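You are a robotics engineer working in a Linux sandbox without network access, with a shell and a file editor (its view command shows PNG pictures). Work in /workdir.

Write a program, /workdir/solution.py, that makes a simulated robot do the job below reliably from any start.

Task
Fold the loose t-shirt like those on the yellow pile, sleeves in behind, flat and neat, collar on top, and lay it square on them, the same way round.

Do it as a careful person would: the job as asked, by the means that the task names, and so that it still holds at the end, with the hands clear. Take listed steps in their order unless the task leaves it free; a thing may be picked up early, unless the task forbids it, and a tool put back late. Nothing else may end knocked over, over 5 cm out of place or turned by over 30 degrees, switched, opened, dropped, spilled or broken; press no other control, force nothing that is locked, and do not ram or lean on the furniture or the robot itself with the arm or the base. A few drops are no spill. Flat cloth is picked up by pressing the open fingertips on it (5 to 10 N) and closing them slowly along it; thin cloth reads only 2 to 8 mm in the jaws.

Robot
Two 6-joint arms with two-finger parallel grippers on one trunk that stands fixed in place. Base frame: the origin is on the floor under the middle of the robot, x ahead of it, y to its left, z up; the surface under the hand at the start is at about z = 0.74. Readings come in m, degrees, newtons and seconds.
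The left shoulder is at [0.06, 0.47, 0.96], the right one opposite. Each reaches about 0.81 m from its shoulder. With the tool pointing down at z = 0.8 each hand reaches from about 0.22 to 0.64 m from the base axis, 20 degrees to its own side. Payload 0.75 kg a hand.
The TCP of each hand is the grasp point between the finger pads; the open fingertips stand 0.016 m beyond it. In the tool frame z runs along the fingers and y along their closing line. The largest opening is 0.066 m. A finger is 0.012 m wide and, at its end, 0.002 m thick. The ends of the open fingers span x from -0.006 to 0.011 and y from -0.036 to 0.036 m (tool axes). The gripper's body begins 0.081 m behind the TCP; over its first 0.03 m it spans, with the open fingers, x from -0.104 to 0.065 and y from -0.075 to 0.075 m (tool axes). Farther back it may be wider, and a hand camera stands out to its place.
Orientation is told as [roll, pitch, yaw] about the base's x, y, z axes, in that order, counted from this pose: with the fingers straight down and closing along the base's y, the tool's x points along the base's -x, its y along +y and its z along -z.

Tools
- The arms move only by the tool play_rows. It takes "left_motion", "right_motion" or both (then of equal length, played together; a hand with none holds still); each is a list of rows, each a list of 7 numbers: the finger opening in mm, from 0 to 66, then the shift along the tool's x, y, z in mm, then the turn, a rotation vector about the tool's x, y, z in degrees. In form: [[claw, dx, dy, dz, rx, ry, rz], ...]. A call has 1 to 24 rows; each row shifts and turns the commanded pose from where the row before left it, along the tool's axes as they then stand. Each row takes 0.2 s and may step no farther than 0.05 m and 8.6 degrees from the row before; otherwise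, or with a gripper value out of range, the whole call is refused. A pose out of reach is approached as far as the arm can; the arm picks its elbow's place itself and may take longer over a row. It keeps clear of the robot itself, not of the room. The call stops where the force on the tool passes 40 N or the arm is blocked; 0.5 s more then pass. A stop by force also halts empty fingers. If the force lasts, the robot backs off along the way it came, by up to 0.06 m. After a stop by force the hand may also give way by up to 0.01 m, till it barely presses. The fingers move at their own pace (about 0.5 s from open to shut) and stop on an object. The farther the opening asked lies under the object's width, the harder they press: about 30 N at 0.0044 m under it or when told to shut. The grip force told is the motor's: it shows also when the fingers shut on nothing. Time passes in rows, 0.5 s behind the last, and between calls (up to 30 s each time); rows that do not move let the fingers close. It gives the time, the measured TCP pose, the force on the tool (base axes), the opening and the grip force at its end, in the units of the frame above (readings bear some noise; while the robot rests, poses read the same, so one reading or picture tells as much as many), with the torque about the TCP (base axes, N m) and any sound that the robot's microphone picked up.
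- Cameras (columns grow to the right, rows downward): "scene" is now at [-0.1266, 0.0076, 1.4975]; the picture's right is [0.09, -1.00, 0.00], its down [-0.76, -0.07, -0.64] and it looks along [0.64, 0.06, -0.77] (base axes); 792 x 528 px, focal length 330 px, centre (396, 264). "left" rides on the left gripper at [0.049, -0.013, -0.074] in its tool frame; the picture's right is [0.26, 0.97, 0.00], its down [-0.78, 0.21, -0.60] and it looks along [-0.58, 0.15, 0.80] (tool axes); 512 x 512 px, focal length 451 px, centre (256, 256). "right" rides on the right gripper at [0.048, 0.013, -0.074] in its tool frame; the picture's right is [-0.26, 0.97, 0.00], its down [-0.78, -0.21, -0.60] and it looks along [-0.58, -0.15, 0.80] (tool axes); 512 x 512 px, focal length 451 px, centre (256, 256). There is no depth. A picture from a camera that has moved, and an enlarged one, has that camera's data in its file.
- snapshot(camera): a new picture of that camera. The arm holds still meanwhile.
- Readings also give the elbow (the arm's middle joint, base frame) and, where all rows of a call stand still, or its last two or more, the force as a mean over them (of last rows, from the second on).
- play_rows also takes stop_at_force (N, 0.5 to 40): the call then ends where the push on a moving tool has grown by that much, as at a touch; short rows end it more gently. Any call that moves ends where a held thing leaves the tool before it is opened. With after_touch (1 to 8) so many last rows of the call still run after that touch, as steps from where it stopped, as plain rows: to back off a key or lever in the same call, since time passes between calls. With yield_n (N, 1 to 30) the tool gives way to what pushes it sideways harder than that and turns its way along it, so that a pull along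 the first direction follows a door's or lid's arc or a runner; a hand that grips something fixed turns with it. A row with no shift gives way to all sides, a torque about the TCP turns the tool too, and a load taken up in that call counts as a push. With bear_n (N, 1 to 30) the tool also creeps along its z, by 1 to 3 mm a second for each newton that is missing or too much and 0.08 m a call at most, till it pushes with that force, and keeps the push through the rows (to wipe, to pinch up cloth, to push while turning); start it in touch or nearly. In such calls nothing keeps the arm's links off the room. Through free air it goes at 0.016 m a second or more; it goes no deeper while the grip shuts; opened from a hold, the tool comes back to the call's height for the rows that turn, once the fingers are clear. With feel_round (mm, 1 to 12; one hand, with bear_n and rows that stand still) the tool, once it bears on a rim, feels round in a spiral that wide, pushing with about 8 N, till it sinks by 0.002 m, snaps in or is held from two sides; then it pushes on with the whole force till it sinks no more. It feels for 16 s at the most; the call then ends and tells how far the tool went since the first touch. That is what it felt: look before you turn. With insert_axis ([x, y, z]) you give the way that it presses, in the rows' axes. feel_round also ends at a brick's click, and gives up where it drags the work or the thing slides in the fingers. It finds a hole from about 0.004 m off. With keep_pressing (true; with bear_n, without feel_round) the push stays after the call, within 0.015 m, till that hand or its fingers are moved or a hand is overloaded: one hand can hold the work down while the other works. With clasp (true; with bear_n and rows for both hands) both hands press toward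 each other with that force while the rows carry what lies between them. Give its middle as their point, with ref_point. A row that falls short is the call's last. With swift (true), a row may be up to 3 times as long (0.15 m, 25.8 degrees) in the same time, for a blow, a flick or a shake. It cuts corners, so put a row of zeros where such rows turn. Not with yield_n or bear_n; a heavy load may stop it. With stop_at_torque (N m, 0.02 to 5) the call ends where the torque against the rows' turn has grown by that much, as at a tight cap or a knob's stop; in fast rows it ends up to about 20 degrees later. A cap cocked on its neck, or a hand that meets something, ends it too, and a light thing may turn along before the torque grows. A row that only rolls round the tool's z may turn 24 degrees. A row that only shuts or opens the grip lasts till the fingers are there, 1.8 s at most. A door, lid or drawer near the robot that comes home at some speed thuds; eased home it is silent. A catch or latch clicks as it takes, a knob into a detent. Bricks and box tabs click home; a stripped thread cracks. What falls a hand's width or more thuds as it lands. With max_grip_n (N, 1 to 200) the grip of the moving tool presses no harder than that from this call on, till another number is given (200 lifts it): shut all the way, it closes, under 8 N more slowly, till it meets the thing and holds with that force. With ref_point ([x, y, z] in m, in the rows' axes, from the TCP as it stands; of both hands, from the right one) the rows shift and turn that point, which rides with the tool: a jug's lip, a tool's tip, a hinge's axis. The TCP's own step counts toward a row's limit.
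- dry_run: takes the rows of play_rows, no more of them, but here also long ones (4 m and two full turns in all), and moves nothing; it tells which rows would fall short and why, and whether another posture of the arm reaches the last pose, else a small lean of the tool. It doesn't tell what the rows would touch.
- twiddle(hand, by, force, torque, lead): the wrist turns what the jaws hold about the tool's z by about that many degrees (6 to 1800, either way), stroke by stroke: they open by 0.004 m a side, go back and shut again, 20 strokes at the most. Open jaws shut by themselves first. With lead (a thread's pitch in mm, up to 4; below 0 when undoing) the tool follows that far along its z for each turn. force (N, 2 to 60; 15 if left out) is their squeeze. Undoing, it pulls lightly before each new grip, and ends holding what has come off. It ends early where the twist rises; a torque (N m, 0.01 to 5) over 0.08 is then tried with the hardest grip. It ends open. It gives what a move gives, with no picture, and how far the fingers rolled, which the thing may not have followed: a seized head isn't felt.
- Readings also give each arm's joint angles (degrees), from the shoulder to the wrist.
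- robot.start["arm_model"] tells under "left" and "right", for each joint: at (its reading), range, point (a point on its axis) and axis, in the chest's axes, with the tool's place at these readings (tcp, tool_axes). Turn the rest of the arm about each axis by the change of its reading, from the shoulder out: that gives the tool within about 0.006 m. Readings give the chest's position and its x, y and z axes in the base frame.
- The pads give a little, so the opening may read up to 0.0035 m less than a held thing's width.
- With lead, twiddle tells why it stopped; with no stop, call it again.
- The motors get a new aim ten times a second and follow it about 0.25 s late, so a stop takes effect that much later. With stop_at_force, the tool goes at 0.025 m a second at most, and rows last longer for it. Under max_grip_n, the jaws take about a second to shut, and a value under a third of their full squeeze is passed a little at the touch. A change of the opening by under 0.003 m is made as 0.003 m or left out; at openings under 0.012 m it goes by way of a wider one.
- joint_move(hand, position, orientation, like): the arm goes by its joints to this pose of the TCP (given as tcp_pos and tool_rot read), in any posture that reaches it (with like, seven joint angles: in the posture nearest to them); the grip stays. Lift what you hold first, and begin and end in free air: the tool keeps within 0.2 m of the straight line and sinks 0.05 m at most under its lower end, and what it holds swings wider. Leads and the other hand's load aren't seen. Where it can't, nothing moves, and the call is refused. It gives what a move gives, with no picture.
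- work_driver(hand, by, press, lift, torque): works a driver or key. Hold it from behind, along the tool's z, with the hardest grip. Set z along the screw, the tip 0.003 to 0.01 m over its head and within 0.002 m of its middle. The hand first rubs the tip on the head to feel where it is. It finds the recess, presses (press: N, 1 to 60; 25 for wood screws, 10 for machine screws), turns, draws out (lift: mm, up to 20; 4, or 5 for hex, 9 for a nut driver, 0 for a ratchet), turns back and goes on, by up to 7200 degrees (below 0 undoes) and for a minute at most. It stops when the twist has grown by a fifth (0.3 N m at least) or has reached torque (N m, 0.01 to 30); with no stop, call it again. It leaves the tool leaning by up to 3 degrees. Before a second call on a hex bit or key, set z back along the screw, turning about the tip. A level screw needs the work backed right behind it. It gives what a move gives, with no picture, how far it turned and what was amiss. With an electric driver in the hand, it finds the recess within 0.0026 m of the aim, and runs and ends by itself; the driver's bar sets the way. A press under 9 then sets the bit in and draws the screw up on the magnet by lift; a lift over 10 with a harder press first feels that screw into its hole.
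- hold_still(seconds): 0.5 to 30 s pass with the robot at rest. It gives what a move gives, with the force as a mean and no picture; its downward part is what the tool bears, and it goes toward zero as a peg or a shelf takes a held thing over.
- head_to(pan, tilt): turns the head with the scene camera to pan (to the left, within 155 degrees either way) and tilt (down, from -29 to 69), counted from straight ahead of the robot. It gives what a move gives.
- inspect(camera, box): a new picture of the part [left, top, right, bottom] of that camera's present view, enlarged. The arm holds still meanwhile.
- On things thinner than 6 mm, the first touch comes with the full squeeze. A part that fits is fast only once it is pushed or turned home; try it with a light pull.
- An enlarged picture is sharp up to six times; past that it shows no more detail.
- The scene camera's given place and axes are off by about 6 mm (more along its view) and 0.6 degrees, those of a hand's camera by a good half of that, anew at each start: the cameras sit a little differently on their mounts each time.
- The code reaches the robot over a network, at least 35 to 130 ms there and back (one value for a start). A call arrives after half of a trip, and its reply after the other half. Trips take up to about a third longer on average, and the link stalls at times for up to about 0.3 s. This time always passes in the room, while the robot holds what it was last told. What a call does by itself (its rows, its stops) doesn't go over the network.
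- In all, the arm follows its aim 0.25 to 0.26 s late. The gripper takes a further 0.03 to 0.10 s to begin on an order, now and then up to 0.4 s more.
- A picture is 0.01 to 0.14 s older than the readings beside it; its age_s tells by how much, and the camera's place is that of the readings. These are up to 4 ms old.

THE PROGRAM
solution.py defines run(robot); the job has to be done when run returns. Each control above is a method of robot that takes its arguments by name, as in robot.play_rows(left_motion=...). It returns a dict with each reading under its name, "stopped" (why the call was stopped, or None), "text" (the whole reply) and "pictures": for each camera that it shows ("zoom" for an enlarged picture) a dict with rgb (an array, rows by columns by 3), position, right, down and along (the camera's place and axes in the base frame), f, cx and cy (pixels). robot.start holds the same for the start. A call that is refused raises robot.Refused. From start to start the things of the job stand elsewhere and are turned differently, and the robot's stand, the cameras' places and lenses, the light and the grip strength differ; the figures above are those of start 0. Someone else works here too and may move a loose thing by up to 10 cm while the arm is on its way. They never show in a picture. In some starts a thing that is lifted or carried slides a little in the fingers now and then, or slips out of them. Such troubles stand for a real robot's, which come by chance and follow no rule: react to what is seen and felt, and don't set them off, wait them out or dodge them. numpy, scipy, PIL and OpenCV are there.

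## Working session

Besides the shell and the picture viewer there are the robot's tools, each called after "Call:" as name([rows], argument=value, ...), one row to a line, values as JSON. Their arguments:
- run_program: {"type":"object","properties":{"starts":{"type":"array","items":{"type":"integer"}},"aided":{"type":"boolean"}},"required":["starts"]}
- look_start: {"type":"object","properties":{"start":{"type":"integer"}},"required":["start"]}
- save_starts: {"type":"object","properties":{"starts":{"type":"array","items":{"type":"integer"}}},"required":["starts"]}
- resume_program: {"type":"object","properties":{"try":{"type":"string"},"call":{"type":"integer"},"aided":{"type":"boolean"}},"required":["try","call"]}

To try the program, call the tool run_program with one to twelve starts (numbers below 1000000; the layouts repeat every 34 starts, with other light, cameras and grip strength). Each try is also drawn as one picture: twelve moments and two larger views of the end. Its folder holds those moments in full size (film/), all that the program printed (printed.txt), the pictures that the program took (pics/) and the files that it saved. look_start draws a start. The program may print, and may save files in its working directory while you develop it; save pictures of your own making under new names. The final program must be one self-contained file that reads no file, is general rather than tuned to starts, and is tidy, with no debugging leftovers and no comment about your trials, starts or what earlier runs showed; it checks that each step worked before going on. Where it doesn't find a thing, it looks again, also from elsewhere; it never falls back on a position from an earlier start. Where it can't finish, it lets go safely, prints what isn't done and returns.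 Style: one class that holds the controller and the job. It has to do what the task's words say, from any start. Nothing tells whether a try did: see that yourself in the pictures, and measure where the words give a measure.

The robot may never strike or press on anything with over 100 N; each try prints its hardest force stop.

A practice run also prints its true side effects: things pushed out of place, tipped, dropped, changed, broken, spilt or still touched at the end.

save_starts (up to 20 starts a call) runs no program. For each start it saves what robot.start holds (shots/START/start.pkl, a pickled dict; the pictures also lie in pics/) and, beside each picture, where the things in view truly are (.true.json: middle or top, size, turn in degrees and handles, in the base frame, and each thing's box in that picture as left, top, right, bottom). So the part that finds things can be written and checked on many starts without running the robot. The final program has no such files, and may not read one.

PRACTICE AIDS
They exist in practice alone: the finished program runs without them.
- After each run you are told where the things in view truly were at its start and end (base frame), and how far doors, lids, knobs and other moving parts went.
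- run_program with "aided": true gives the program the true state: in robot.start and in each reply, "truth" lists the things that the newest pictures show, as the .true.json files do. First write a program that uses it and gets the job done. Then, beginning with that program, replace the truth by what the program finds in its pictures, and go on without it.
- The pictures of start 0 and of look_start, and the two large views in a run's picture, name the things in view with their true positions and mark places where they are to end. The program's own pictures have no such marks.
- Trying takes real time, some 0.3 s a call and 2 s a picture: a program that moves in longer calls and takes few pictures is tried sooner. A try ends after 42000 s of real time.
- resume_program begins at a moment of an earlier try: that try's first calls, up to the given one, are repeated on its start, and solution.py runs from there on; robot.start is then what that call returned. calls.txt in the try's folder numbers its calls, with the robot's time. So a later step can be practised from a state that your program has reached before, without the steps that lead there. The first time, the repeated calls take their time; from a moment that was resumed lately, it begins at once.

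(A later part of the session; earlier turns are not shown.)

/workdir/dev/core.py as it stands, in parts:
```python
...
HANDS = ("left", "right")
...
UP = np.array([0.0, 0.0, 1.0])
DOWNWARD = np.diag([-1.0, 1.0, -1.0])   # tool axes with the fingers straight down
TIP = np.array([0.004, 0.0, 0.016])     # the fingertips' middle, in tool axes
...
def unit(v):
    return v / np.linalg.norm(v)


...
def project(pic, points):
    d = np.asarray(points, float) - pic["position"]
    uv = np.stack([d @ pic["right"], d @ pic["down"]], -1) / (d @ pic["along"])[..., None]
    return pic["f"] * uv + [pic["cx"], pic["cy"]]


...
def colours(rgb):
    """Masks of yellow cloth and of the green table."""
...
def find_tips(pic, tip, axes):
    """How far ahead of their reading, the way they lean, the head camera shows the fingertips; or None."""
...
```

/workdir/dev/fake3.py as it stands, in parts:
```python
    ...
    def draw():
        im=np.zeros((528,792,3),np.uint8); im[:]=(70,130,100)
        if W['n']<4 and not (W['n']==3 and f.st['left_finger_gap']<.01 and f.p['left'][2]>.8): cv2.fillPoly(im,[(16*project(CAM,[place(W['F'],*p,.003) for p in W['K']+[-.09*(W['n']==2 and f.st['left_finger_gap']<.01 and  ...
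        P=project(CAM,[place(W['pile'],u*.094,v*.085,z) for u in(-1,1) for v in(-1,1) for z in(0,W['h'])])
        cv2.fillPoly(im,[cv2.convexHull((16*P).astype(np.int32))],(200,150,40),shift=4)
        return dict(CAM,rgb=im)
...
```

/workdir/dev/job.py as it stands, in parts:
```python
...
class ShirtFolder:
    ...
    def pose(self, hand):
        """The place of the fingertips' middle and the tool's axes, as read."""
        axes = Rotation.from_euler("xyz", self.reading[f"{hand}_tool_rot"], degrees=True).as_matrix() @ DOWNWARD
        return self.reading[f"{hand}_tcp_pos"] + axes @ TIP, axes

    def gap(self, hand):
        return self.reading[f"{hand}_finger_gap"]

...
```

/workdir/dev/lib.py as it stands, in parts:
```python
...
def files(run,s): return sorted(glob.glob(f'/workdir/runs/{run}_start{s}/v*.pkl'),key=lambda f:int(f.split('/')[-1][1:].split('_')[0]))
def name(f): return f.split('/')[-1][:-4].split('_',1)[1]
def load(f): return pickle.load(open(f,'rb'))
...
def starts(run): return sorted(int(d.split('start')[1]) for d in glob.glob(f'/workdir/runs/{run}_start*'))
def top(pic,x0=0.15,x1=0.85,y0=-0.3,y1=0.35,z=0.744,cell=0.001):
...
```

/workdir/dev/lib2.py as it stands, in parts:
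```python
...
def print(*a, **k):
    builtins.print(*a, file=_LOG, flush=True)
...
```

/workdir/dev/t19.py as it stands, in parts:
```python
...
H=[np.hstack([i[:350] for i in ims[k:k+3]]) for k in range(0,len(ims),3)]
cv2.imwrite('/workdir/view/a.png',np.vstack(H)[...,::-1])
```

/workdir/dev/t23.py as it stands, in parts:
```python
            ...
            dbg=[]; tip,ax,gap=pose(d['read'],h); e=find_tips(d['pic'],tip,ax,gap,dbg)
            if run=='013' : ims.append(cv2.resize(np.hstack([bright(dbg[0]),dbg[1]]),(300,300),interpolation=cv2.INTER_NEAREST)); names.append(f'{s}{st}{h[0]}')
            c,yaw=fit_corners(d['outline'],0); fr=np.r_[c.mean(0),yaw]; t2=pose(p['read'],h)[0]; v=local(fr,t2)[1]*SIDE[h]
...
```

```bash
cd /workdir/runs; sed -n '125,175p' 017_start13/log.txt | grep -v "truth\|piles" | cut -c1-240; echo ======; sed -n '196,262p' 017_start17/log.txt | grep -v "truth" | cut -c1-240
```

```text
aim left 25 [-8.  21.5] [ 6.  32.5] 1.0
tips left None [ 6.605 17.252  0.   ]
aim right 82 [0.4 4. ] [15.9 -3.2] 1.0
tips right 0.014000000000000047 [ 16.142 -10.368   0.   ]
  #70 n=5 l:[0.285 0.078 0.745] e=[ 5 -2  7] F=[1 0 2] g=37.8 r:[ 0.293 -0.07   0.746] e=[4 6 8] F=[0 0 3] g=35.6 
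  #73 n=8 l:[0.283 0.079 0.742] e=[ 3 -2  5] F=[0 1 2] g=0.0 r:[ 0.294 -0.07   0.746] e=[5 6 8] F=[0 0 6] g=3.6 
  #76 n=3 l:[0.285 0.074 0.773] e=[ 3 -2  6] F=[1 1 1] g=36.0 
== v41 Hheld call=77 t=106 real=2577
tips left 0.020000000000000052 [ 6.604 17.275  0.   ]
  #79 n=5 l:[0.284 0.077 0.745] e=[ 4 -3  7] F=[ 1 -1  2] g=36.0 
  #81 n=8 l:[0.28  0.077 0.742] e=[ 0 -4  6] F=[-3  0  5] g=0.0 
  #83 n=3 l:[0.287 0.074 0.773] e=[ 4 -2  6] F=[ 1 -1  0] g=36.0 
== v45 Hheld call=84 t=111 real=2881
tips left 0.00600000000000004 [7.159 3.286 0.   ]
SETBACK the fingers get no hold of the cloth
  #86 n=6 l:[0.28  0.081 0.834] e=[ -2   5 -13] F=[ 0  1 -2] g=36.0 r:[ 0.291 -0.075  0.808] e=[ 1  1 -9] F=[ 2  2 -3] g=25.6 
  #87 n=12 l:[0.277 0.489 1.043] e=[-3 -1 -2] F=[-4 -1 -3] g=38.9 r:[ 0.298 -0.3    1.027] e=[-2  0 -8] F=[ 1  0 -4] g=37.8 
== v47 Hlook call=88 t=117 real=2988
pile [ 0.406  0.472 -2.574] [0.189 0.165 0.062]
folded [0.467 0.002 1.879] [-208.3   85.7 -209.1  -85.7  203.2  -84.4  214.2   84.4]
bring [-0.017  0.005  1.879]
  #89 n=15 l:[0.556 0.009 0.778] e=[-2  1  2] F=[-9  8  2] g=29.9 r:[ 0.33  -0.001  0.782] e=[ 3 -1  6] F=[-3 -4  1] g=31.7 
== v48 Hhover call=90 t=121 real=3000
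moved 0 677
  #91 n=10 l:[0.574 0.003 0.786] e=[ -9   3 -30] F=[-2  2 -3] g=29.9 r:[ 0.333 -0.005  0.797] e=[ -2  -5 -19] F=[ 0 -1 -2] g=28.8 
  #92 n=16 l:[0.282 0.489 1.041] e=[ 2 -1 -4] F=[3 0 0] g=38.9 r:[ 0.301 -0.299  1.033] e=[ 1  1 -2] F=[3 3 1] g=37.8 
== v49 Hlook call=93 t=128 real=3134
pile [ 0.406  0.472 -2.633] [0.189 0.165 0.062]
folded [ 0.475 -0.002  0.696] [-208.3   83.5 -213.   -83.5  203.   -84.6  218.3   84.6]
bring [-0.009  0.001  0.696]
  #94 n=13 l:[0.281 0.075 0.771] e=[0 2 4] F=[-2  3  2] g=36.0 r:[ 0.294 -0.075  0.773] e=[1 0 6] F=[-1 -3  2] g=37.8 
== v50 Hhover call=95 t=131 real=3145
moved 1 973
tips left -0.0009999999999999662 [ 6.862 -3.917  0.   ]
aim right 80 [-0.4  7.3] [15.7 -3.1] 1.0
tips right 0.025000000000000057 [ 15.969 -21.808   0.   ]
  #98 n=5 l:[0.282 0.055 0.743] e=[ 3 -1  6] F=[-2  4  6] g=36.0 r:[ 0.294 -0.085  0.746] e=[5 6 8] F=[-1  1  2] g=37.8 
  #101 n=8 l:[0.283 0.052 0.744] e=[ 4 -4  9] F=[-1  2  8] g=8.6 r:[ 0.294 -0.086  0.745] e=[4 5 7] F=[0 0 4] g=3.2 
  #104 n=10 l:[0.297 0.059 0.926] e=[ -4   2 -15] F=[ 0  0 -4] g=4.0 r:[ 0.31  -0.092  0.93 ] e=[ -2  -1 -11] F=[-1  1 -2] g=3.2 
== v57 Hheld call=105 t=144 real=3691
drawn 0.22395711610258404 (np.float64(-0.10040112919755291), np.float64(0.1318316951252235), np.float64(0.004118822123440759))
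======
== v52 Llook call=104 t=157 real=4134
   piles [([0.386, 0.476, 0.792], 1), ([0.393, 0.47, 0.771], 2), ([0.395, 0.475, 0.75], -1)]
pile [ 0.375  0.487 -2.455] [0.189 0.169 0.06 ]
folded [  0.423  -0.111 179.507] [-122.9   89.8 -113.6  -89.8  119.9  -90.2  116.6   90.2]
bring [ 0.    -0.003 -0.493]
bring pile [-0.025  0.293  9.545]
  #105 n=7 l:[0.385 0.481 0.828] e=[ 2 -3  3] F=[2 0 4] g=62.3 
== v53 Lhover call=106 t=159 real=4142
moved 0 985
  #107 n=1 l:[0.385 0.481 0.82 ] e=[ 2 -3  3] F=[2 1 2] g=62.3 
  #108 n=1 l:[0.385 0.481 0.813] e=[ 3 -3  3] F=[2 0 3] g=62.3 
  #109 n=1 l:[0.384 0.481 0.805] e=[ 2 -3  2] F=[2 1 3] g=62.3 
  #110 n=1 l:[0.385 0.481 0.799] e=[ 2 -3  3] F=[0 0 5] g=62.3 
  #111 n=1 l:[0.385 0.48  0.795] e=[ 3 -3  6] F=[-2  1 20] g=61.9 
  #112 n=1 l:[0.387 0.48  0.794] e=[ 4 -4 11] F=[-8  1 35] g=61.9 
top 0.052529106899116274 0.04108932386590361
  #113 n=21 l:[0.388 0.476 0.796] e=[-19 286 -77] F=[ 1 -2  7] g=62.6 ['stopped in row 4 (left hand): the force on the tool passed its limit at 51 N (the readings are from after the stop); the commanded pose is now the measured one']
  #114 n=7 l:[0.28  0.49  1.035] e=[  0   0 -10] F=[ 0  0 -4] g=38.5 r:[ 0.301 -0.3    1.032] e=[ 1  0 -3] F=[1 1 1] g=37.8 
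== v54 Llook call=115 t=168 real=4198
   piles [([0.386, 0.472, 0.792], 0), ([0.392, 0.467, 0.771], 1), ([0.395, 0.471, 0.75], -1)]
pile [ 0.375  0.483 -3.177] [0.189 0.169 0.06 ]
bring pile [-0.025  0.29   8.823]
  #116 n=7 l:[0.386 0.485 0.827] e=[4 5 2] F=[2 0 2] g=62.3 
== v55 Lhover call=117 t=170 real=4206
moved 0 1005
  #118 n=1 l:[0.385 0.485 0.819] e=[4 5 2] F=[1 0 2] g=62.3 
  #119 n=1 l:[0.385 0.484 0.812] e=[3 4 2] F=[2 0 3] g=62.3 
  #120 n=1 l:[0.386 0.484 0.805] e=[4 4 2] F=[2 1 3] g=62.3 
  #121 n=1 l:[0.385 0.484 0.8  ] e=[3 4 4] F=[2 0 5] g=62.3 
  #122 n=1 l:[0.386 0.483 0.796] e=[4 3 7] F=[ 0  1 12] g=62.3 
  #123 n=1 l:[0.386 0.483 0.794] e=[ 5  3 12] F=[-9  2 28] g=61.9 
top 0.05331339327966067 0.04108932386590361
  #124 n=21 l:[0.406 0.201 0.853] e=[ -1  10 -21] F=[-1  1 -3] g=62.3 
  #125 n=9 l:[0.281 0.489 1.037] e=[ 1 -1 -8] F=[ 1  0 -4] g=38.5 r:[ 0.301 -0.3    1.032] e=[ 1  0 -3] F=[1 2 0] g=37.8 
== v56 Llook call=126 t=182 real=4296
   piles [([0.413, 0.192, 0.792], -9), ([0.415, 0.179, 0.771], -8), ([0.421, 0.183, 0.75], -10)]
pile [ 0.404  0.2   -9.875] [0.189 0.169 0.06 ]
bring pile [0.004 0.007 2.125]
corner left 22 86
corner right 27 -88
  #127 n=15 l:[ 0.344 -0.031  0.772] e=[ 1  9 -5] F=[-4  5  2] g=60.5 r:[ 0.35  -0.202  0.777] e=[-3  1  0] F=[-4 -2  1] g=61.9 
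== v57 Lhover call=128 t=186 real=4327
moved 0 800
aim left 46 [ -2.  -15.8] [  5.  -18.9] 1.0
tips left 0.0020000000000000365 [10.578 -5.462  0.   ]
aim right 78 [-9.6 23.5] [2.9 7.2] 0.97
tips right -0.0009999999999999662 [3.517 5.685 0.   ]
  #131 n=5 l:[ 0.349 -0.034  0.755] e=[ 4  4 19] F=[-5  6  6] g=60.8 r:[ 0.345 -0.181  0.758] e=[ 4  2 19] F=[-3 -4  9] g=63.0 ['stopped in row 5 (right hand): the force on the tool passed its limit at 49 N (the readings are from after the 
  #134 n=13 l:[ 0.364 -0.044  0.755] e=[ 1 -4 11] F=[-7  5  4] g=4.7 r:[ 0.361 -0.173  0.758] e=[1 2 8] F=[-4 -1  9] g=6.8 
  #137 n=6 l:[ 0.377 -0.038  0.829] e=[ -6   2 -22] F=[-1  0 -4] g=4.3 r:[ 0.374 -0.177  0.84 ] e=[ -5  -1 -11] F=[-1  0 -4] g=6.5 
== v64 Lheld call=138 t=194 real=4863
   piles [([0.415, 0.179, 0.771], -8), ([0.413, 0.192, 0.792], -9), ([0.421, 0.183, 0.75], -10)]
lift check 125 -51
  #141 n=7 l:[ 0.355 -0.034  0.999] e=[ -1   1 -12] F=[ 6 -6  1] g=4.3 r:[ 0.354 -0.18   1.005] e=[ 0  0 -6] F=[5 2 1] g=6.5 
== v67 Lhang call=142 t=196 real=4998
   piles [([0.413, 0.192, 0.792], -9), ([0.415, 0.179, 0.771], -8), ([0.421, 0.183, 0.75], -10)]
  #143 n=14 l:[0.297 0.304 0.959] e=[1 0 3] F=[0 0 3] g=4.3 r:[0.28  0.153 0.958] e=[-1  1  2] F=[0 2 2] g=6.5 
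== v68 Lhang call=144 t=200 real=5126
   piles [([0.413, 0.192, 0.792], -9), ([0.415, 0.179, 0.771], -8), ([0.421, 0.183, 0.75], -10)]
  #145 n=15 l:[0.458 0.273 0.838] e=[-2 -2  7] F=[-5  1  1] g=4.3 r:[0.443 0.12  0.831] e=[-2 -3 -1] F=[-5 -8  2] g=6.5 
== v69 Lheld call=146 t=204 real=5327
```

```bash
cd /workdir/runs; for r in 016 017; do for d in ${r}_start*; do echo -n "$d: "; awk '/#### step/{st=$3} /^tips/{printf "%s/%s=%s ", substr(st,1,1) substr(st,6,1), substr($2,1,1), ($3=="None"?"None":sprintf("%.0f",$3*1000))}' $d/log.txt; echo; done; done; cat ../dev/lib.py | head -60; ls 017_start11 | head -100 | tr '\n' ' '
```

```text
016_start0: fi/l=-4 fi/r=-3 ln/l=-8 ln/r=-6 
016_start10: fi/l=-3 fi/r=-4 ln/l=-13 ln/r=-13 
016_start13: fi/l=None fi/r=14 fi/l=9 ln/l=-3 ln/r=-3 
016_start15: fi/l=7 fi/r=1 ln/l=-3 ln/r=1 
016_start16: fi/l=3 fi/r=-1 ln/l=-8 ln/r=-10 
016_start19: fi/l=-3 fi/r=12 ln/l=-15 ln/r=0 
016_start3: fi/l=1 fi/r=-1 ln/l=-2 ln/r=-12 
016_start4: fi/l=-16 fi/r=22 ln/l=-20 ln/r=7 
016_start6: fi/l=-9 fi/r=3 ln/l=-7 ln/r=-7 
016_start7: fi/l=0 fi/r=-1 ln/l=-7 ln/r=-12 
016_start8: fi/l=-8 fi/r=12 ln/l=-9 ln/r=6 
016_start9: fi/l=11 fi/r=-3 ln/l=3 ln/r=-7 
017_start1: fi/l=17 fi/r=-11 ln/l=3 ln/r=-17 
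017_start11: fi/l=None fi/r=6 fi/l=None fi/l=None fi/l=0 fi/r=7 ln/l=-10 ln/r=-4 
017_start12: fi/l=6 fi/r=-10 ln/l=-2 ln/r=-10 
017_start13: fi/l=None fi/r=14 fi/l=20 fi/l=6 fi/l=-1 fi/r=25 ln/l=-8 ln/r=6 
017_start14: fi/l=8 fi/r=-12 ln/l=-2 ln/r=-14 
017_start17: fi/l=0 fi/r=19 ln/l=2 ln/r=-1 
017_start18: fi/l=0 fi/r=6 ln/l=-8 ln/r=-6 
017_start19: fi/l=-3 fi/r=13 ln/l=-2 ln/r=3 
017_start2: fi/l=-9 fi/r=4 ln/l=-15 ln/r=-3 
017_start4: fi/l=-12 fi/r=23 ln/l=-22 ln/r=5 
017_start5: fi/l=-15 fi/r=0 ln/l=-13 ln/r=-5 
017_start8: fi/l=-8 fi/r=12 ln/l=-9 ln/r=8 
import glob,pickle,sys,numpy as np,cv2
np.set_printoptions(precision=3,suppress=True,linewidth=220)
def files(run,s): return sorted(glob.glob(f'/workdir/runs/{run}_start{s}/v*.pkl'),key=lambda f:int(f.split('/')[-1][1:].split('_')[0]))
def name(f): return f.split('/')[-1][:-4].split('_',1)[1]
def load(f): return pickle.load(open(f,'rb'))
def get(run,s,n): return [f for f in files(run,s) if name(f)==n]
def starts(run): return sorted(int(d.split('start')[1]) for d in glob.glob(f'/workdir/runs/{run}_start*'))
def top(pic,x0=0.15,x1=0.85,y0=-0.3,y1=0.35,z=0.744,cell=0.001):
    from core import project
    x,y=np.meshgrid(np.arange(x1,x0,-cell),np.arange(y1,y0,-cell),indexing='ij')
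    uv=project(pic,np.stack([x,y,np.full_like(x,z)],-1)).astype(np.float32)
    im=cv2.remap(pic['rgb'],uv[...,0],uv[...,1],cv2.INTER_LINEAR)
    def dots(P,c,r=1):
        for p in np.atleast_2d(P): cv2.circle(im,(int((y1-p[1])/cell),int((x1-p[0])/cell)),r,c,-1)
    return im,dots
calls.txt film film.png log.txt pics printed.txt solution.py v01_Alook.pkl v02_Aabove_left.pkl v03_Aabove_right.pkl v04_Ahover.pkl v05_Alook.pkl v06_Ahover.pkl v07_Aabove_left.pkl v08_Aabove_right.pkl v09_Apressed_left.pkl v100_Plook.pkl v101_Phover.pkl v102_Plook.pkl v103_Phover.pkl v104_Plook.pkl v105_Phover.pkl v106_Plook.pkl v10_Apressed_right.pkl v11_Apinched_left.pkl v12_Apinched_right.pkl v13_Aheld.pkl v14_Aheld.pkl v15_Alook.pkl v16_Blook.pkl v17_Bhover.pkl v18_Blook.pkl v19_Bhover.pkl v20_Babove_left.pkl v21_Babove_right.pkl v22_Bpressed_left.pkl v23_Bpressed_right.pkl v24_Bpinched_left.pkl v25_Bpinched_right.pkl v26_Bheld.pkl v27_Babove_left.pkl v28_Blook.pkl v29_Bhover.pkl v30_Blook.pkl v31_Bhover.pkl v32_Babove_left.pkl v33_Babove_right.pkl v34_Bpressed_left.pkl v35_Bpressed_right.pkl v36_Bpinched_left.pkl v37_Bpinched_right.pkl v38_Bheld.pkl v39_Bheld.pkl v40_Bheld.pkl v41_Blook.pkl v42_Hlook.pkl v43_Hhover.pkl v44_Hlook.pkl v45_Hhover.pkl v46_Habove_left.pkl v47_Habove_right.pkl v48_Hpressed_left.pkl v49_Hpressed_right.pkl v50_Hpinched_left.pkl v51_Hpinched_right.pkl v52_Hheld.pkl v53_Habove_left.pkl v54_Hpressed_left.pkl v55_Hpinched_left.pkl v56_Hheld.pkl v57_Habove_left.pkl v58_Hlook.pkl v59_Hhover.pkl v60_Hlook.pkl v61_Hhover.pkl v62_Habove_left.pkl v63_Habove_right.pkl v64_Hpressed_left.pkl v65_Hpressed_right.pkl v66_Hpinched_left.pkl v67_Hpinched_right.pkl v68_Hheld.pkl v69_Hheld.pkl v70_Hheld.pkl v71_Hheld.pkl v72_Hlook.pkl v73_Llook.pkl v74_Lhover.pkl v75_Llook.pkl v76_Lhover.pkl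 v77_Llook.pkl v78_Lhover.pkl v79_Labove_left.pkl v80_Labove_right.pkl v81_Lpressed_left.pkl v82_Lpressed_right.pkl v83_Lpinched_left.pkl v84_Lpinched_right.pkl v85_Lheld.pkl v86_Llifted_left.pkl 
```

```bash
cd /workdir/dev; cat > t44.py <<'E'
from lib import *
from core import *
import sys
def pose(r,h):
    ax=Rotation.from_euler('xyz',r[h+'_tool_rot'],degrees=True).as_matrix()@DOWNWARD
    return r[h+'_tcp_pos']+ax@TIP,ax
cases=[('017',11,'v45_Hhover'),('017',11,'v52_Hheld'),('017',11,'v61_Hhover'),('017',13,None),('017',13,'v41_Hheld'),('017',13,'v50_Hhover'),('016',13,None),('017',4,None),('017',1,None)]
ims=[]
for run,s,n in cases:
    if n is None:
        fs=files(run,s); i=[k for k,f in enumerate(fs) if name(f)=='Habove_left'][0]; f=fs[i-1]
    else: f=f'/workdir/runs/{run}_start{s}/{n}.pkl'
    d=load(f); pic=d['pic']
    (tl,al),(tr,ar)=pose(d['read'],'left'),pose(d['read'],'right')
    z=(tl[2]+tr[2])/2
    im,dots=top(pic,0.19,0.36,-0.14,0.14,z,0.0006)
    dots(tl,(255,0,0),3);dots(tr,(255,0,0),3)
    for t,a in ((tl,al),(tr,ar)):
        x=find_tips(pic,t,a)
        if x is not None: dots(t+x*unit(a[:,2]*[1,1,0]),(0,0,255),3)
    cv2.putText(im,f'{run} {s} {name(f)}',(5,15),0,0.5,(255,255,255),1)
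    ims.append(im)
cv2.imwrite('/workdir/view/a.png',np.vstack([np.hstack(ims[i:i+3]) for i in range(0,9,3)])[...,::-1])
E
python3 t44.py
```

```text
(no output)
```

View /workdir/view/a.png

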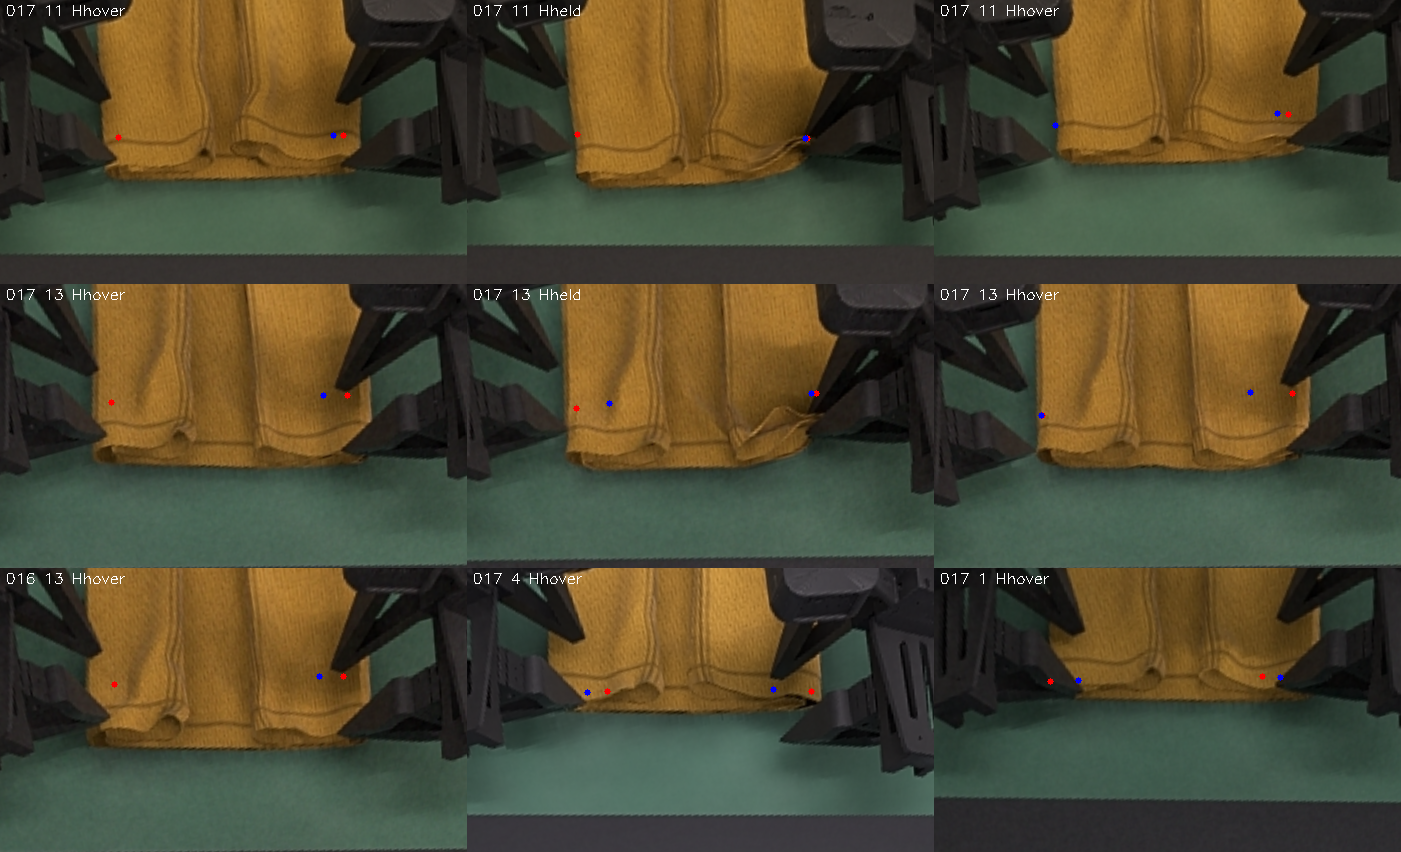

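```bash
cd /workdir/dev; cat > t45.py <<'E'
from lib import *
from core import *
import sys
def pose(r,h):
    ax=Rotation.from_euler('xyz',r[h+'_tool_rot'],degrees=True).as_matrix()@DOWNWARD
    return r[h+'_tcp_pos']+ax@TIP,ax
def dbg(pic,tip,axes):
    way = unit(axes[:, 2] * [1, 1, 0])
    ahead, aside = np.meshgrid(np.arange(-0.04, 0.035, 0.001), np.arange(-0.05, 0.05, 0.001))
    uv = project(pic, tip + ahead[..., None] * way + aside[..., None] * np.cross(UP, way)).astype(np.float32)
    smooth = cv2.GaussianBlur(pic["rgb"].astype(np.float32), (0, 0), 0.8)
    im=cv2.remap(smooth, uv[..., 0], uv[..., 1], cv2.INTER_LINEAR)
    r, g, b = cv2.split(im)
    lit = np.maximum(r, g)
    grey = (lit - np.minimum(r, b) < 0.22 * lit + 4) & (lit < 0.6 * np.percentile(lit, 70))
    m=im.copy(); m[grey]=(255,0,0)
    print(np.percentile(lit,70), im[2,2], im[-3,2], im[2,-2], im[-3,-2], im[50,10])
    return cv2.resize(np.hstack([im*1.6,m]).clip(0,255).astype(np.uint8),None,fx=3,fy=3,interpolation=0)
cases=[('017',11,'v45_Hhover','left'),('017',13,None,'left'),('017',13,None,'right'),('017',13,'v41_Hheld','left'),('017',13,'v50_Hhover','right'),('017',17,None,'right')]
ims=[]
for run,s,n,h in cases:
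    if n is None:
        fs=files(run,s); i=[k for k,f in enumerate(fs) if name(f)=='Habove_left'][0]; f=fs[i-1]
    else: f=f'/workdir/runs/{run}_start{s}/{n}.pkl'
    d=load(f); ims.append(dbg(d['pic'],*pose(d['read'],h)))
cv2.imwrite('/workdir/view/a.png',np.vstack([np.hstack(ims[i:i+3]) for i in range(0,6,3)])[...,::-1])
E
python3 t45.py
```

```text
143.0432 [75.352 98.983 77.316] [21.968 20.319 15.932] [75.641 99.959 77.809] [140.962  96.477  36.021] [51.636 47.095 43.329]
139.31679 [65.64  87.072 74.219] [24.022 25.714 22.548] [62.183 80.717 68.289] [123.499  87.454  38.939] [46.231 41.993 40.18 ]
117.46462 [20.16  18.155 16.781] [55.433 72.144 60.003] [173.03  122.341  50.116] [57.956 75.529 64.911] [43.528 51.503 44.488]
144.86604 [68.302 92.649 77.954] [22.089 25.112 21.406] [80.12  66.245 36.9  ] [133.94   94.321  38.849] [47.538 41.335 38.301]
122.41319 [18.126 17.039 16.352] [53.32  70.968 58.831] [176.303 125.584  51.79 ] [74.846 67.617 42.778] [49.126 60.866 50.274]
61.886612 [12.196 12.074 11.249] [41.758 59.637 50.333] [144.945 107.443  44.701] [68.155 94.776 81.682] [39.208 56.432 46.543]
```

View /workdir/view/a.png

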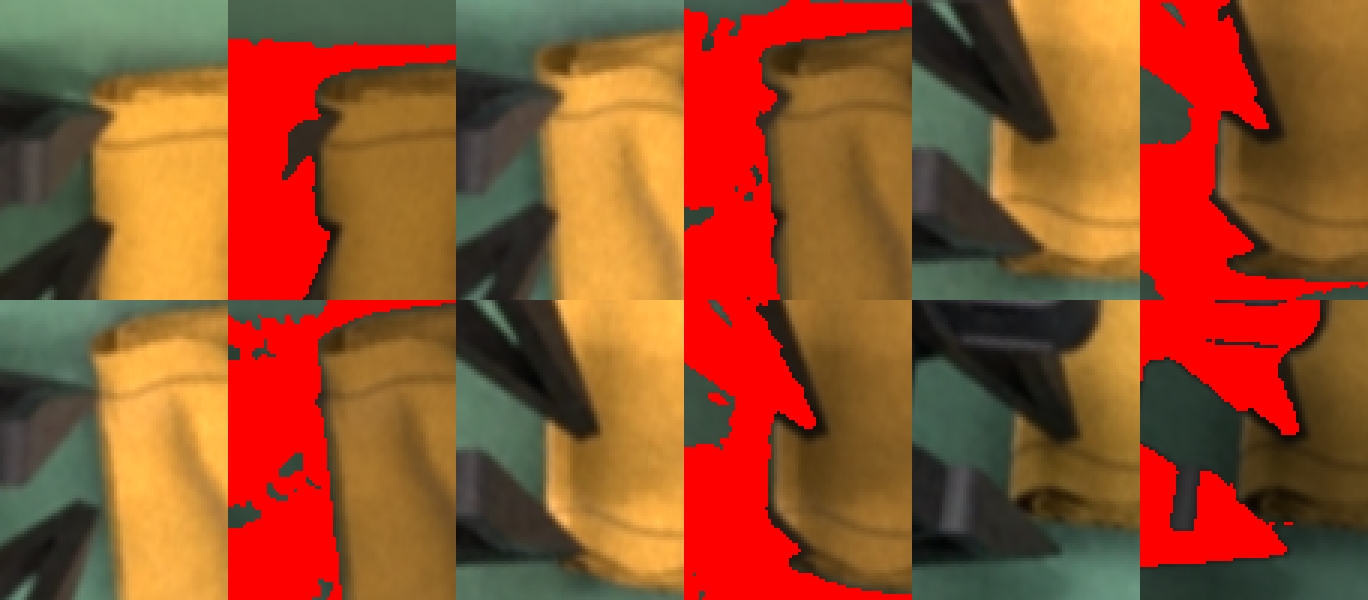

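```bash
cd /workdir/dev; cat > t46.py <<'E'
from lib import *
from core import *
import core, sys
def pose(r,h):
    ax=Rotation.from_euler('xyz',r[h+'_tool_rot'],degrees=True).as_matrix()@DOWNWARD
    return r[h+'_tcp_pos']+ax@TIP,ax
def new(pic,tip,axes,gap,dbg=None):
    way = unit(axes[:, 2] * [1, 1, 0])
    ahead, aside = np.meshgrid(np.arange(-0.04, 0.035, 0.001), np.arange(-0.055, 0.055, 0.001))
    uv = project(pic, tip + ahead[..., None] * way + aside[..., None] * np.cross(UP, way)).astype(np.float32)
    smooth = cv2.GaussianBlur(pic["rgb"].astype(np.float32), (0, 0), 0.8) + 4
    cloth, table = (np.median(smooth[::4, ::4][mask], 0) for mask in colours(pic["rgb"][::4, ::4]))
    im=cv2.remap(smooth, uv[..., 0], uv[..., 1], cv2.INTER_LINEAR)
    r, g, b = cv2.split(im)
    grey = (g / r < (table[1] / table[0]) ** 0.6) & (r / b < (cloth[0] / cloth[2]) ** 0.4) & (r < 0.5 * cloth[0])
    labels = cv2.connectedComponents(cv2.morphologyEx(grey.astype(np.uint8), cv2.MORPH_OPEN, np.ones((5, 5))))[1]
    fingers = np.isin(labels, np.setdiff1d(labels[:, 0], 0))
    reach = cv2.dilate(np.where(fingers, ahead, -1.0).max(1)[:, None], np.ones((13, 1)))[:, 0]
    apart = round(1000 * gap)
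    both = np.minimum(reach[apart:], reach[:-apart]).max()
    if dbg is not None:
        m=(im*1.5).clip(0,255); m[fingers]=m[fingers]*0.5+(120,0,0); dbg.append(m)
    return both if -0.035 < both < 0.03 else None
ims=[];res=[]
for run in sys.argv[1].split(','):
  for s in starts(run):
    fs=files(run,s)
    for st in sys.argv[2]:
        i=[k for k,f in enumerate(fs) if name(f)==st+'above_left']
        i=[k for k in i if 'hover' in fs[k-1] and load(fs[k])['read']['left_finger_gap']>0.033]
        if not i: continue
        d=load(fs[i[0]-1])
        for h in HANDS:
            dbg=[]; a=core.find_tips(d['pic'],*pose(d['read'],h)); b=new(d['pic'],*pose(d['read'],h),d['read'][h+'_finger_gap'],dbg)
            m=cv2.resize(dbg[0].astype(np.uint8),None,fx=2,fy=2)
            if a is not None: m[::3,int(2*(40+1000*a))]=(0,0,255)
            if b is not None: m[:,int(2*(40+1000*b))]=(255,255,255)
            cv2.putText(m,f'{s}{st}{h[0]}',(2,14),0,0.5,(255,255,255),1)
            ims.append(m); res.append((np.nan if a is None else 1000*a,np.nan if b is None else 1000*b))
res=np.array(res); print(np.round(res[:,0]-res[:,1]), np.nanmedian(res[:,0]-res[:,1]), np.isnan(res).sum(0))
n=12
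while len(ims)%n: ims.append(ims[0]*0)
cv2.imwrite('/workdir/view/a.png',np.vstack([np.hstack(ims[i:i+n]) for i in range(0,len(ims),n)])[...,::-1])
E
python3 t46.py 016,017 H
```

```text
[11.  0.  3.  6.  2.  1.  1.  6. 19. 11.  0.  3. 17.  1.  1. 10. nan 17.  2.  2.  3.  3.  3.  4. 15.  2.  6.  1.  6.  1.  1. -1.  1.  4. nan 12.  4.  3. nan 18.  1.  1.  5.  8.  0. 16.  2.  5.] 3.0000000000000027 [3 0]
```

View /workdir/view/a.png

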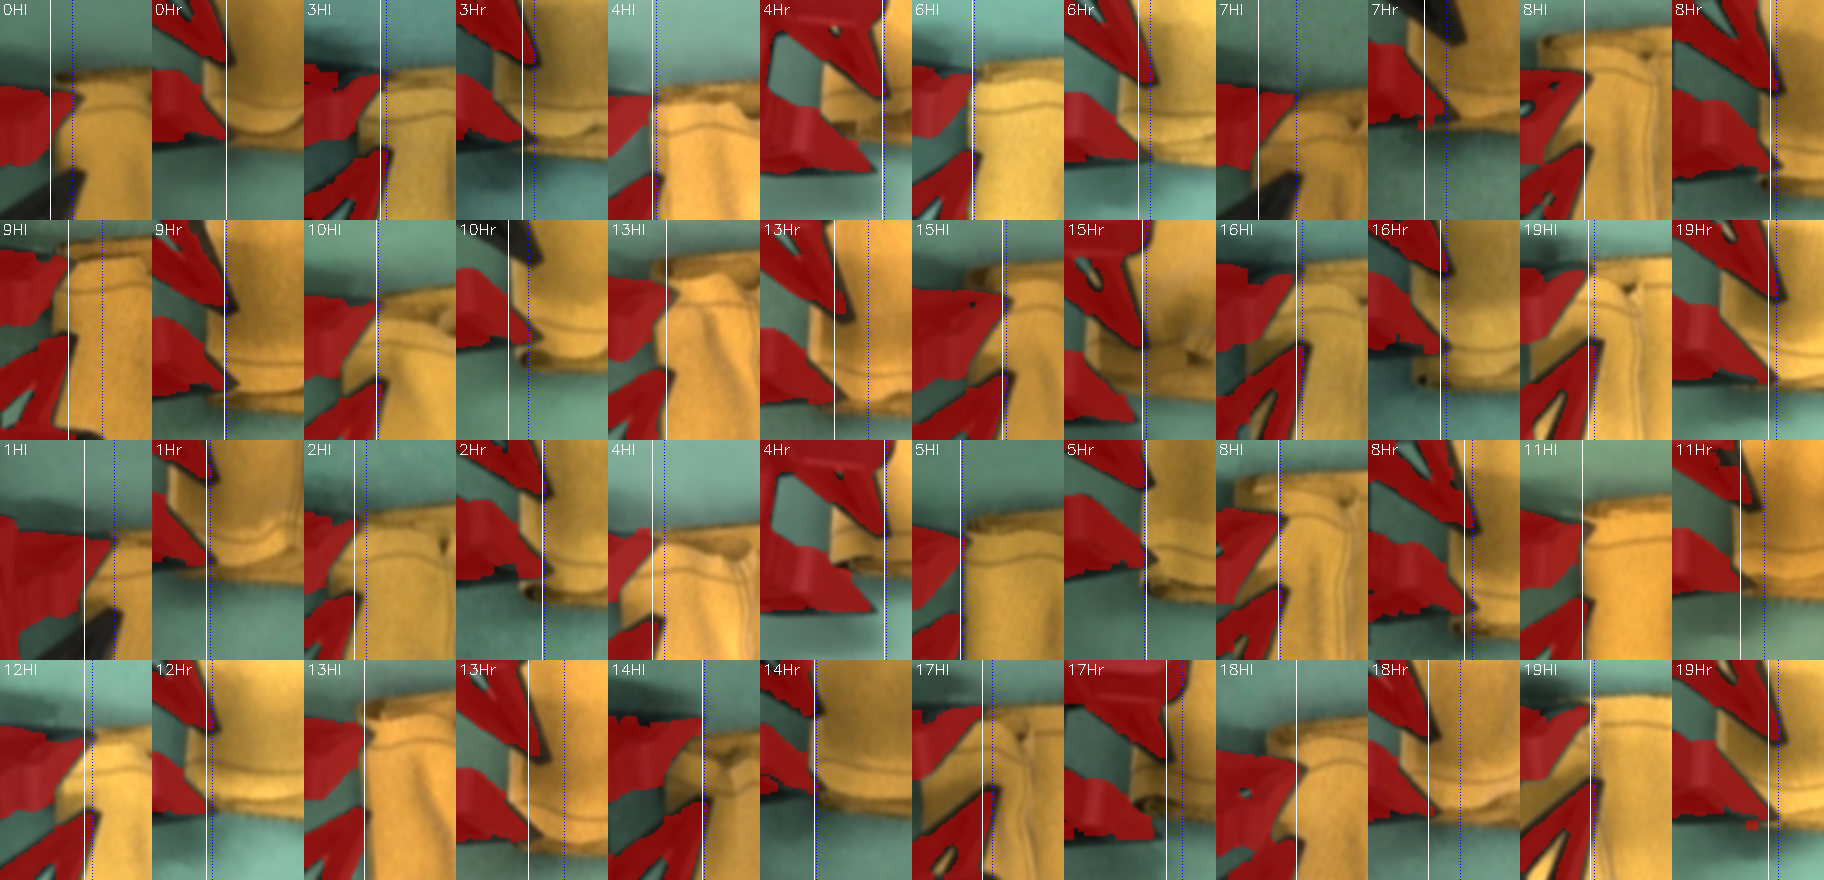

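```bash
cd /workdir/dev; python3 - <<'E'
s=open('t46.py').read()
s=s.replace('''    labels = cv2.connectedComponents(cv2.morphologyEx(grey.astype(np.uint8), cv2.MORPH_OPEN, np.ones((5, 5))))[1]
    fingers = np.isin(labels, np.setdiff1d(labels[:, 0], 0))
''','''    labels = cv2.connectedComponents(cv2.morphologyEx(grey.astype(np.uint8), cv2.MORPH_OPEN, np.ones((5, 5))))[1]
    fingers = (labels > 0) & (np.bincount(labels.ravel())[labels] > 100)
''').replace("np.ones((13, 1))","np.ones((15, 1))")
open('t46.py','w').write(s)
E
python3 t46.py 016,017 H; cp ../view/a.png ../view/b.png; python3 t46.py 016,017 L
```

```text
[ 0.  0.  3.  6.  2.  1.  1.  6.  2.  2.  0.  3. 17.  1.  1. -1. nan 17.  2.  2.  2.  3.  3.  4.  3.  2.  6.  1.  6.  1.  1. -1.  1.  4. nan 12.  4.  3. nan 18.  1.  1.  4.  8.  0. 16.  2.  5.] 2.0000000000000018 [3 0]
[nan  4.  0.  1. nan -1. -1.  1. nan nan  8. -1.  4.  2. -2. nan  1. -1. -1. 20.  0. nan  1. -2. nan nan -1.  1. nan  3. nan nan  9.  0. nan -1. -1.  6. -1. 11. -1.  3. 15.  3. nan  5. 12.  0.] 1.0000000000000009 [ 0 13]
```

View /workdir/view/a.png

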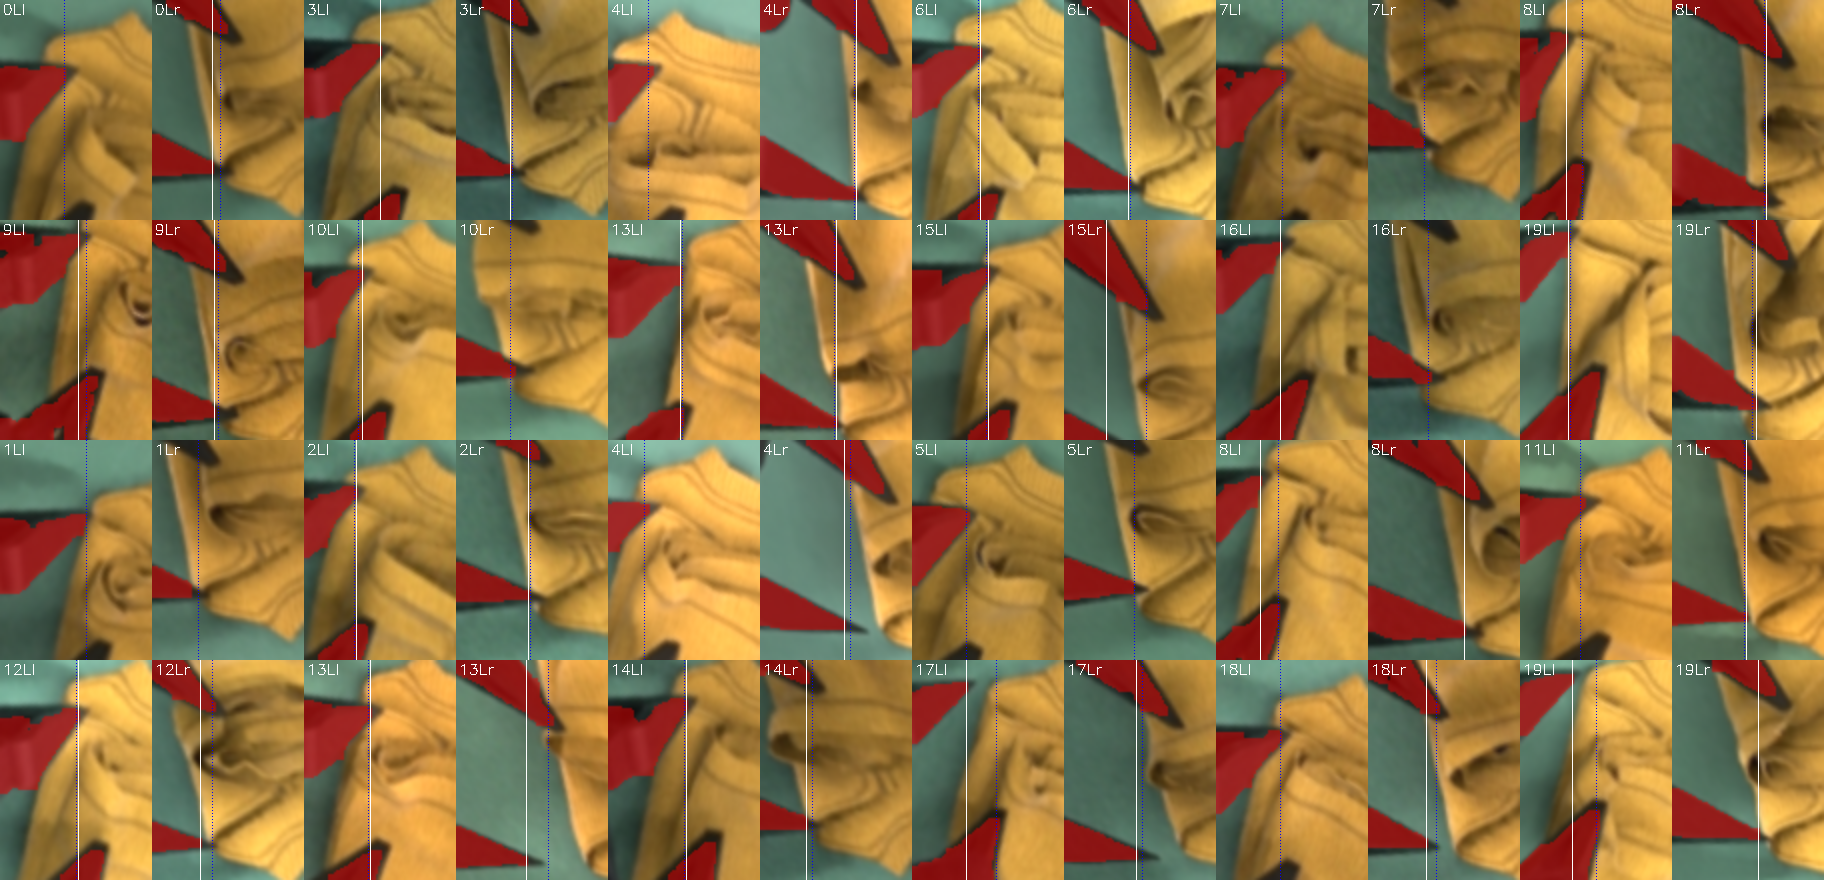

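```bash
cd /workdir/dev; python3 - <<'E'
s=open('t46.py').read()
a=s.index('def new('); b=s.index('ims=[];res')
s=s[:a]+'''def new(pic,tip,axes,gap,dbg=None):
    way = unit(axes[:, 2] * [1, 1, 0])
    back = np.cross(UP, way) * np.sign(way[1])
    ahead, aside = np.meshgrid(np.arange(-0.04, 0.035, 0.001), np.arange(-0.005, 0.06, 0.001))
    uv = project(pic, tip + ahead[..., None] * way + aside[..., None] * back).astype(np.float32)
    smooth = cv2.GaussianBlur(pic["rgb"].astype(np.float32), (0, 0), 0.8) + 4
    cloth, table = (np.median(smooth[::4, ::4][mask], 0) for mask in colours(pic["rgb"][::4, ::4]))
    im=cv2.remap(smooth, uv[..., 0], uv[..., 1], cv2.INTER_LINEAR)
    r, g, b = cv2.split(im)
    grey = (g / r < (table[1] / table[0]) ** 0.6) & (r / b < (cloth[0] / cloth[2]) ** 0.4) & (r < 0.5 * cloth[0])
    labels = cv2.connectedComponents(cv2.morphologyEx(grey.astype(np.uint8), cv2.MORPH_OPEN, np.ones((5, 5))))[1]
    fingers = np.isin(labels, np.setdiff1d(labels[:, 0], 0))
    if dbg is not None:
        m=(im*1.5).clip(0,255); m[fingers]=m[fingers]*0.5+(120,0,0); dbg.append(m)
    return ahead[fingers].max() if fingers.any() and not fingers[:, -5:].any() else None
'''+s[b:]
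open('t46.py','w').write(s)
E
python3 t46.py 016,017 HL
```

```text
[ 0.  0.  0.  4.  3.  6.  0.  1.  2.  8. -2. -1.  1.  6. -1.  1.  2.  2. -1.  1.  0.  3.  8. -1. 18.  1.  4.  2.  1. -1. -2. -2. nan 17.  1. -1.  2.  7. -1. 12.  6.  3.  0. -1.  6.  4.  1. -2.  3.  2.  1.  4.  5.  1.
 -1.  1.  6.  9. -2.  3. -1. -1. -1.  1.  1.  4.  9.  0. nan 12. -2. -1.  4.  3. -1.  6. nan 18. -1. 11.  1.  0. -1.  3.  6. 15. 15.  3. -1. 14.  0.  5.  4.  5. 12.  0.] 1.0000000000000018 [3 0]
```

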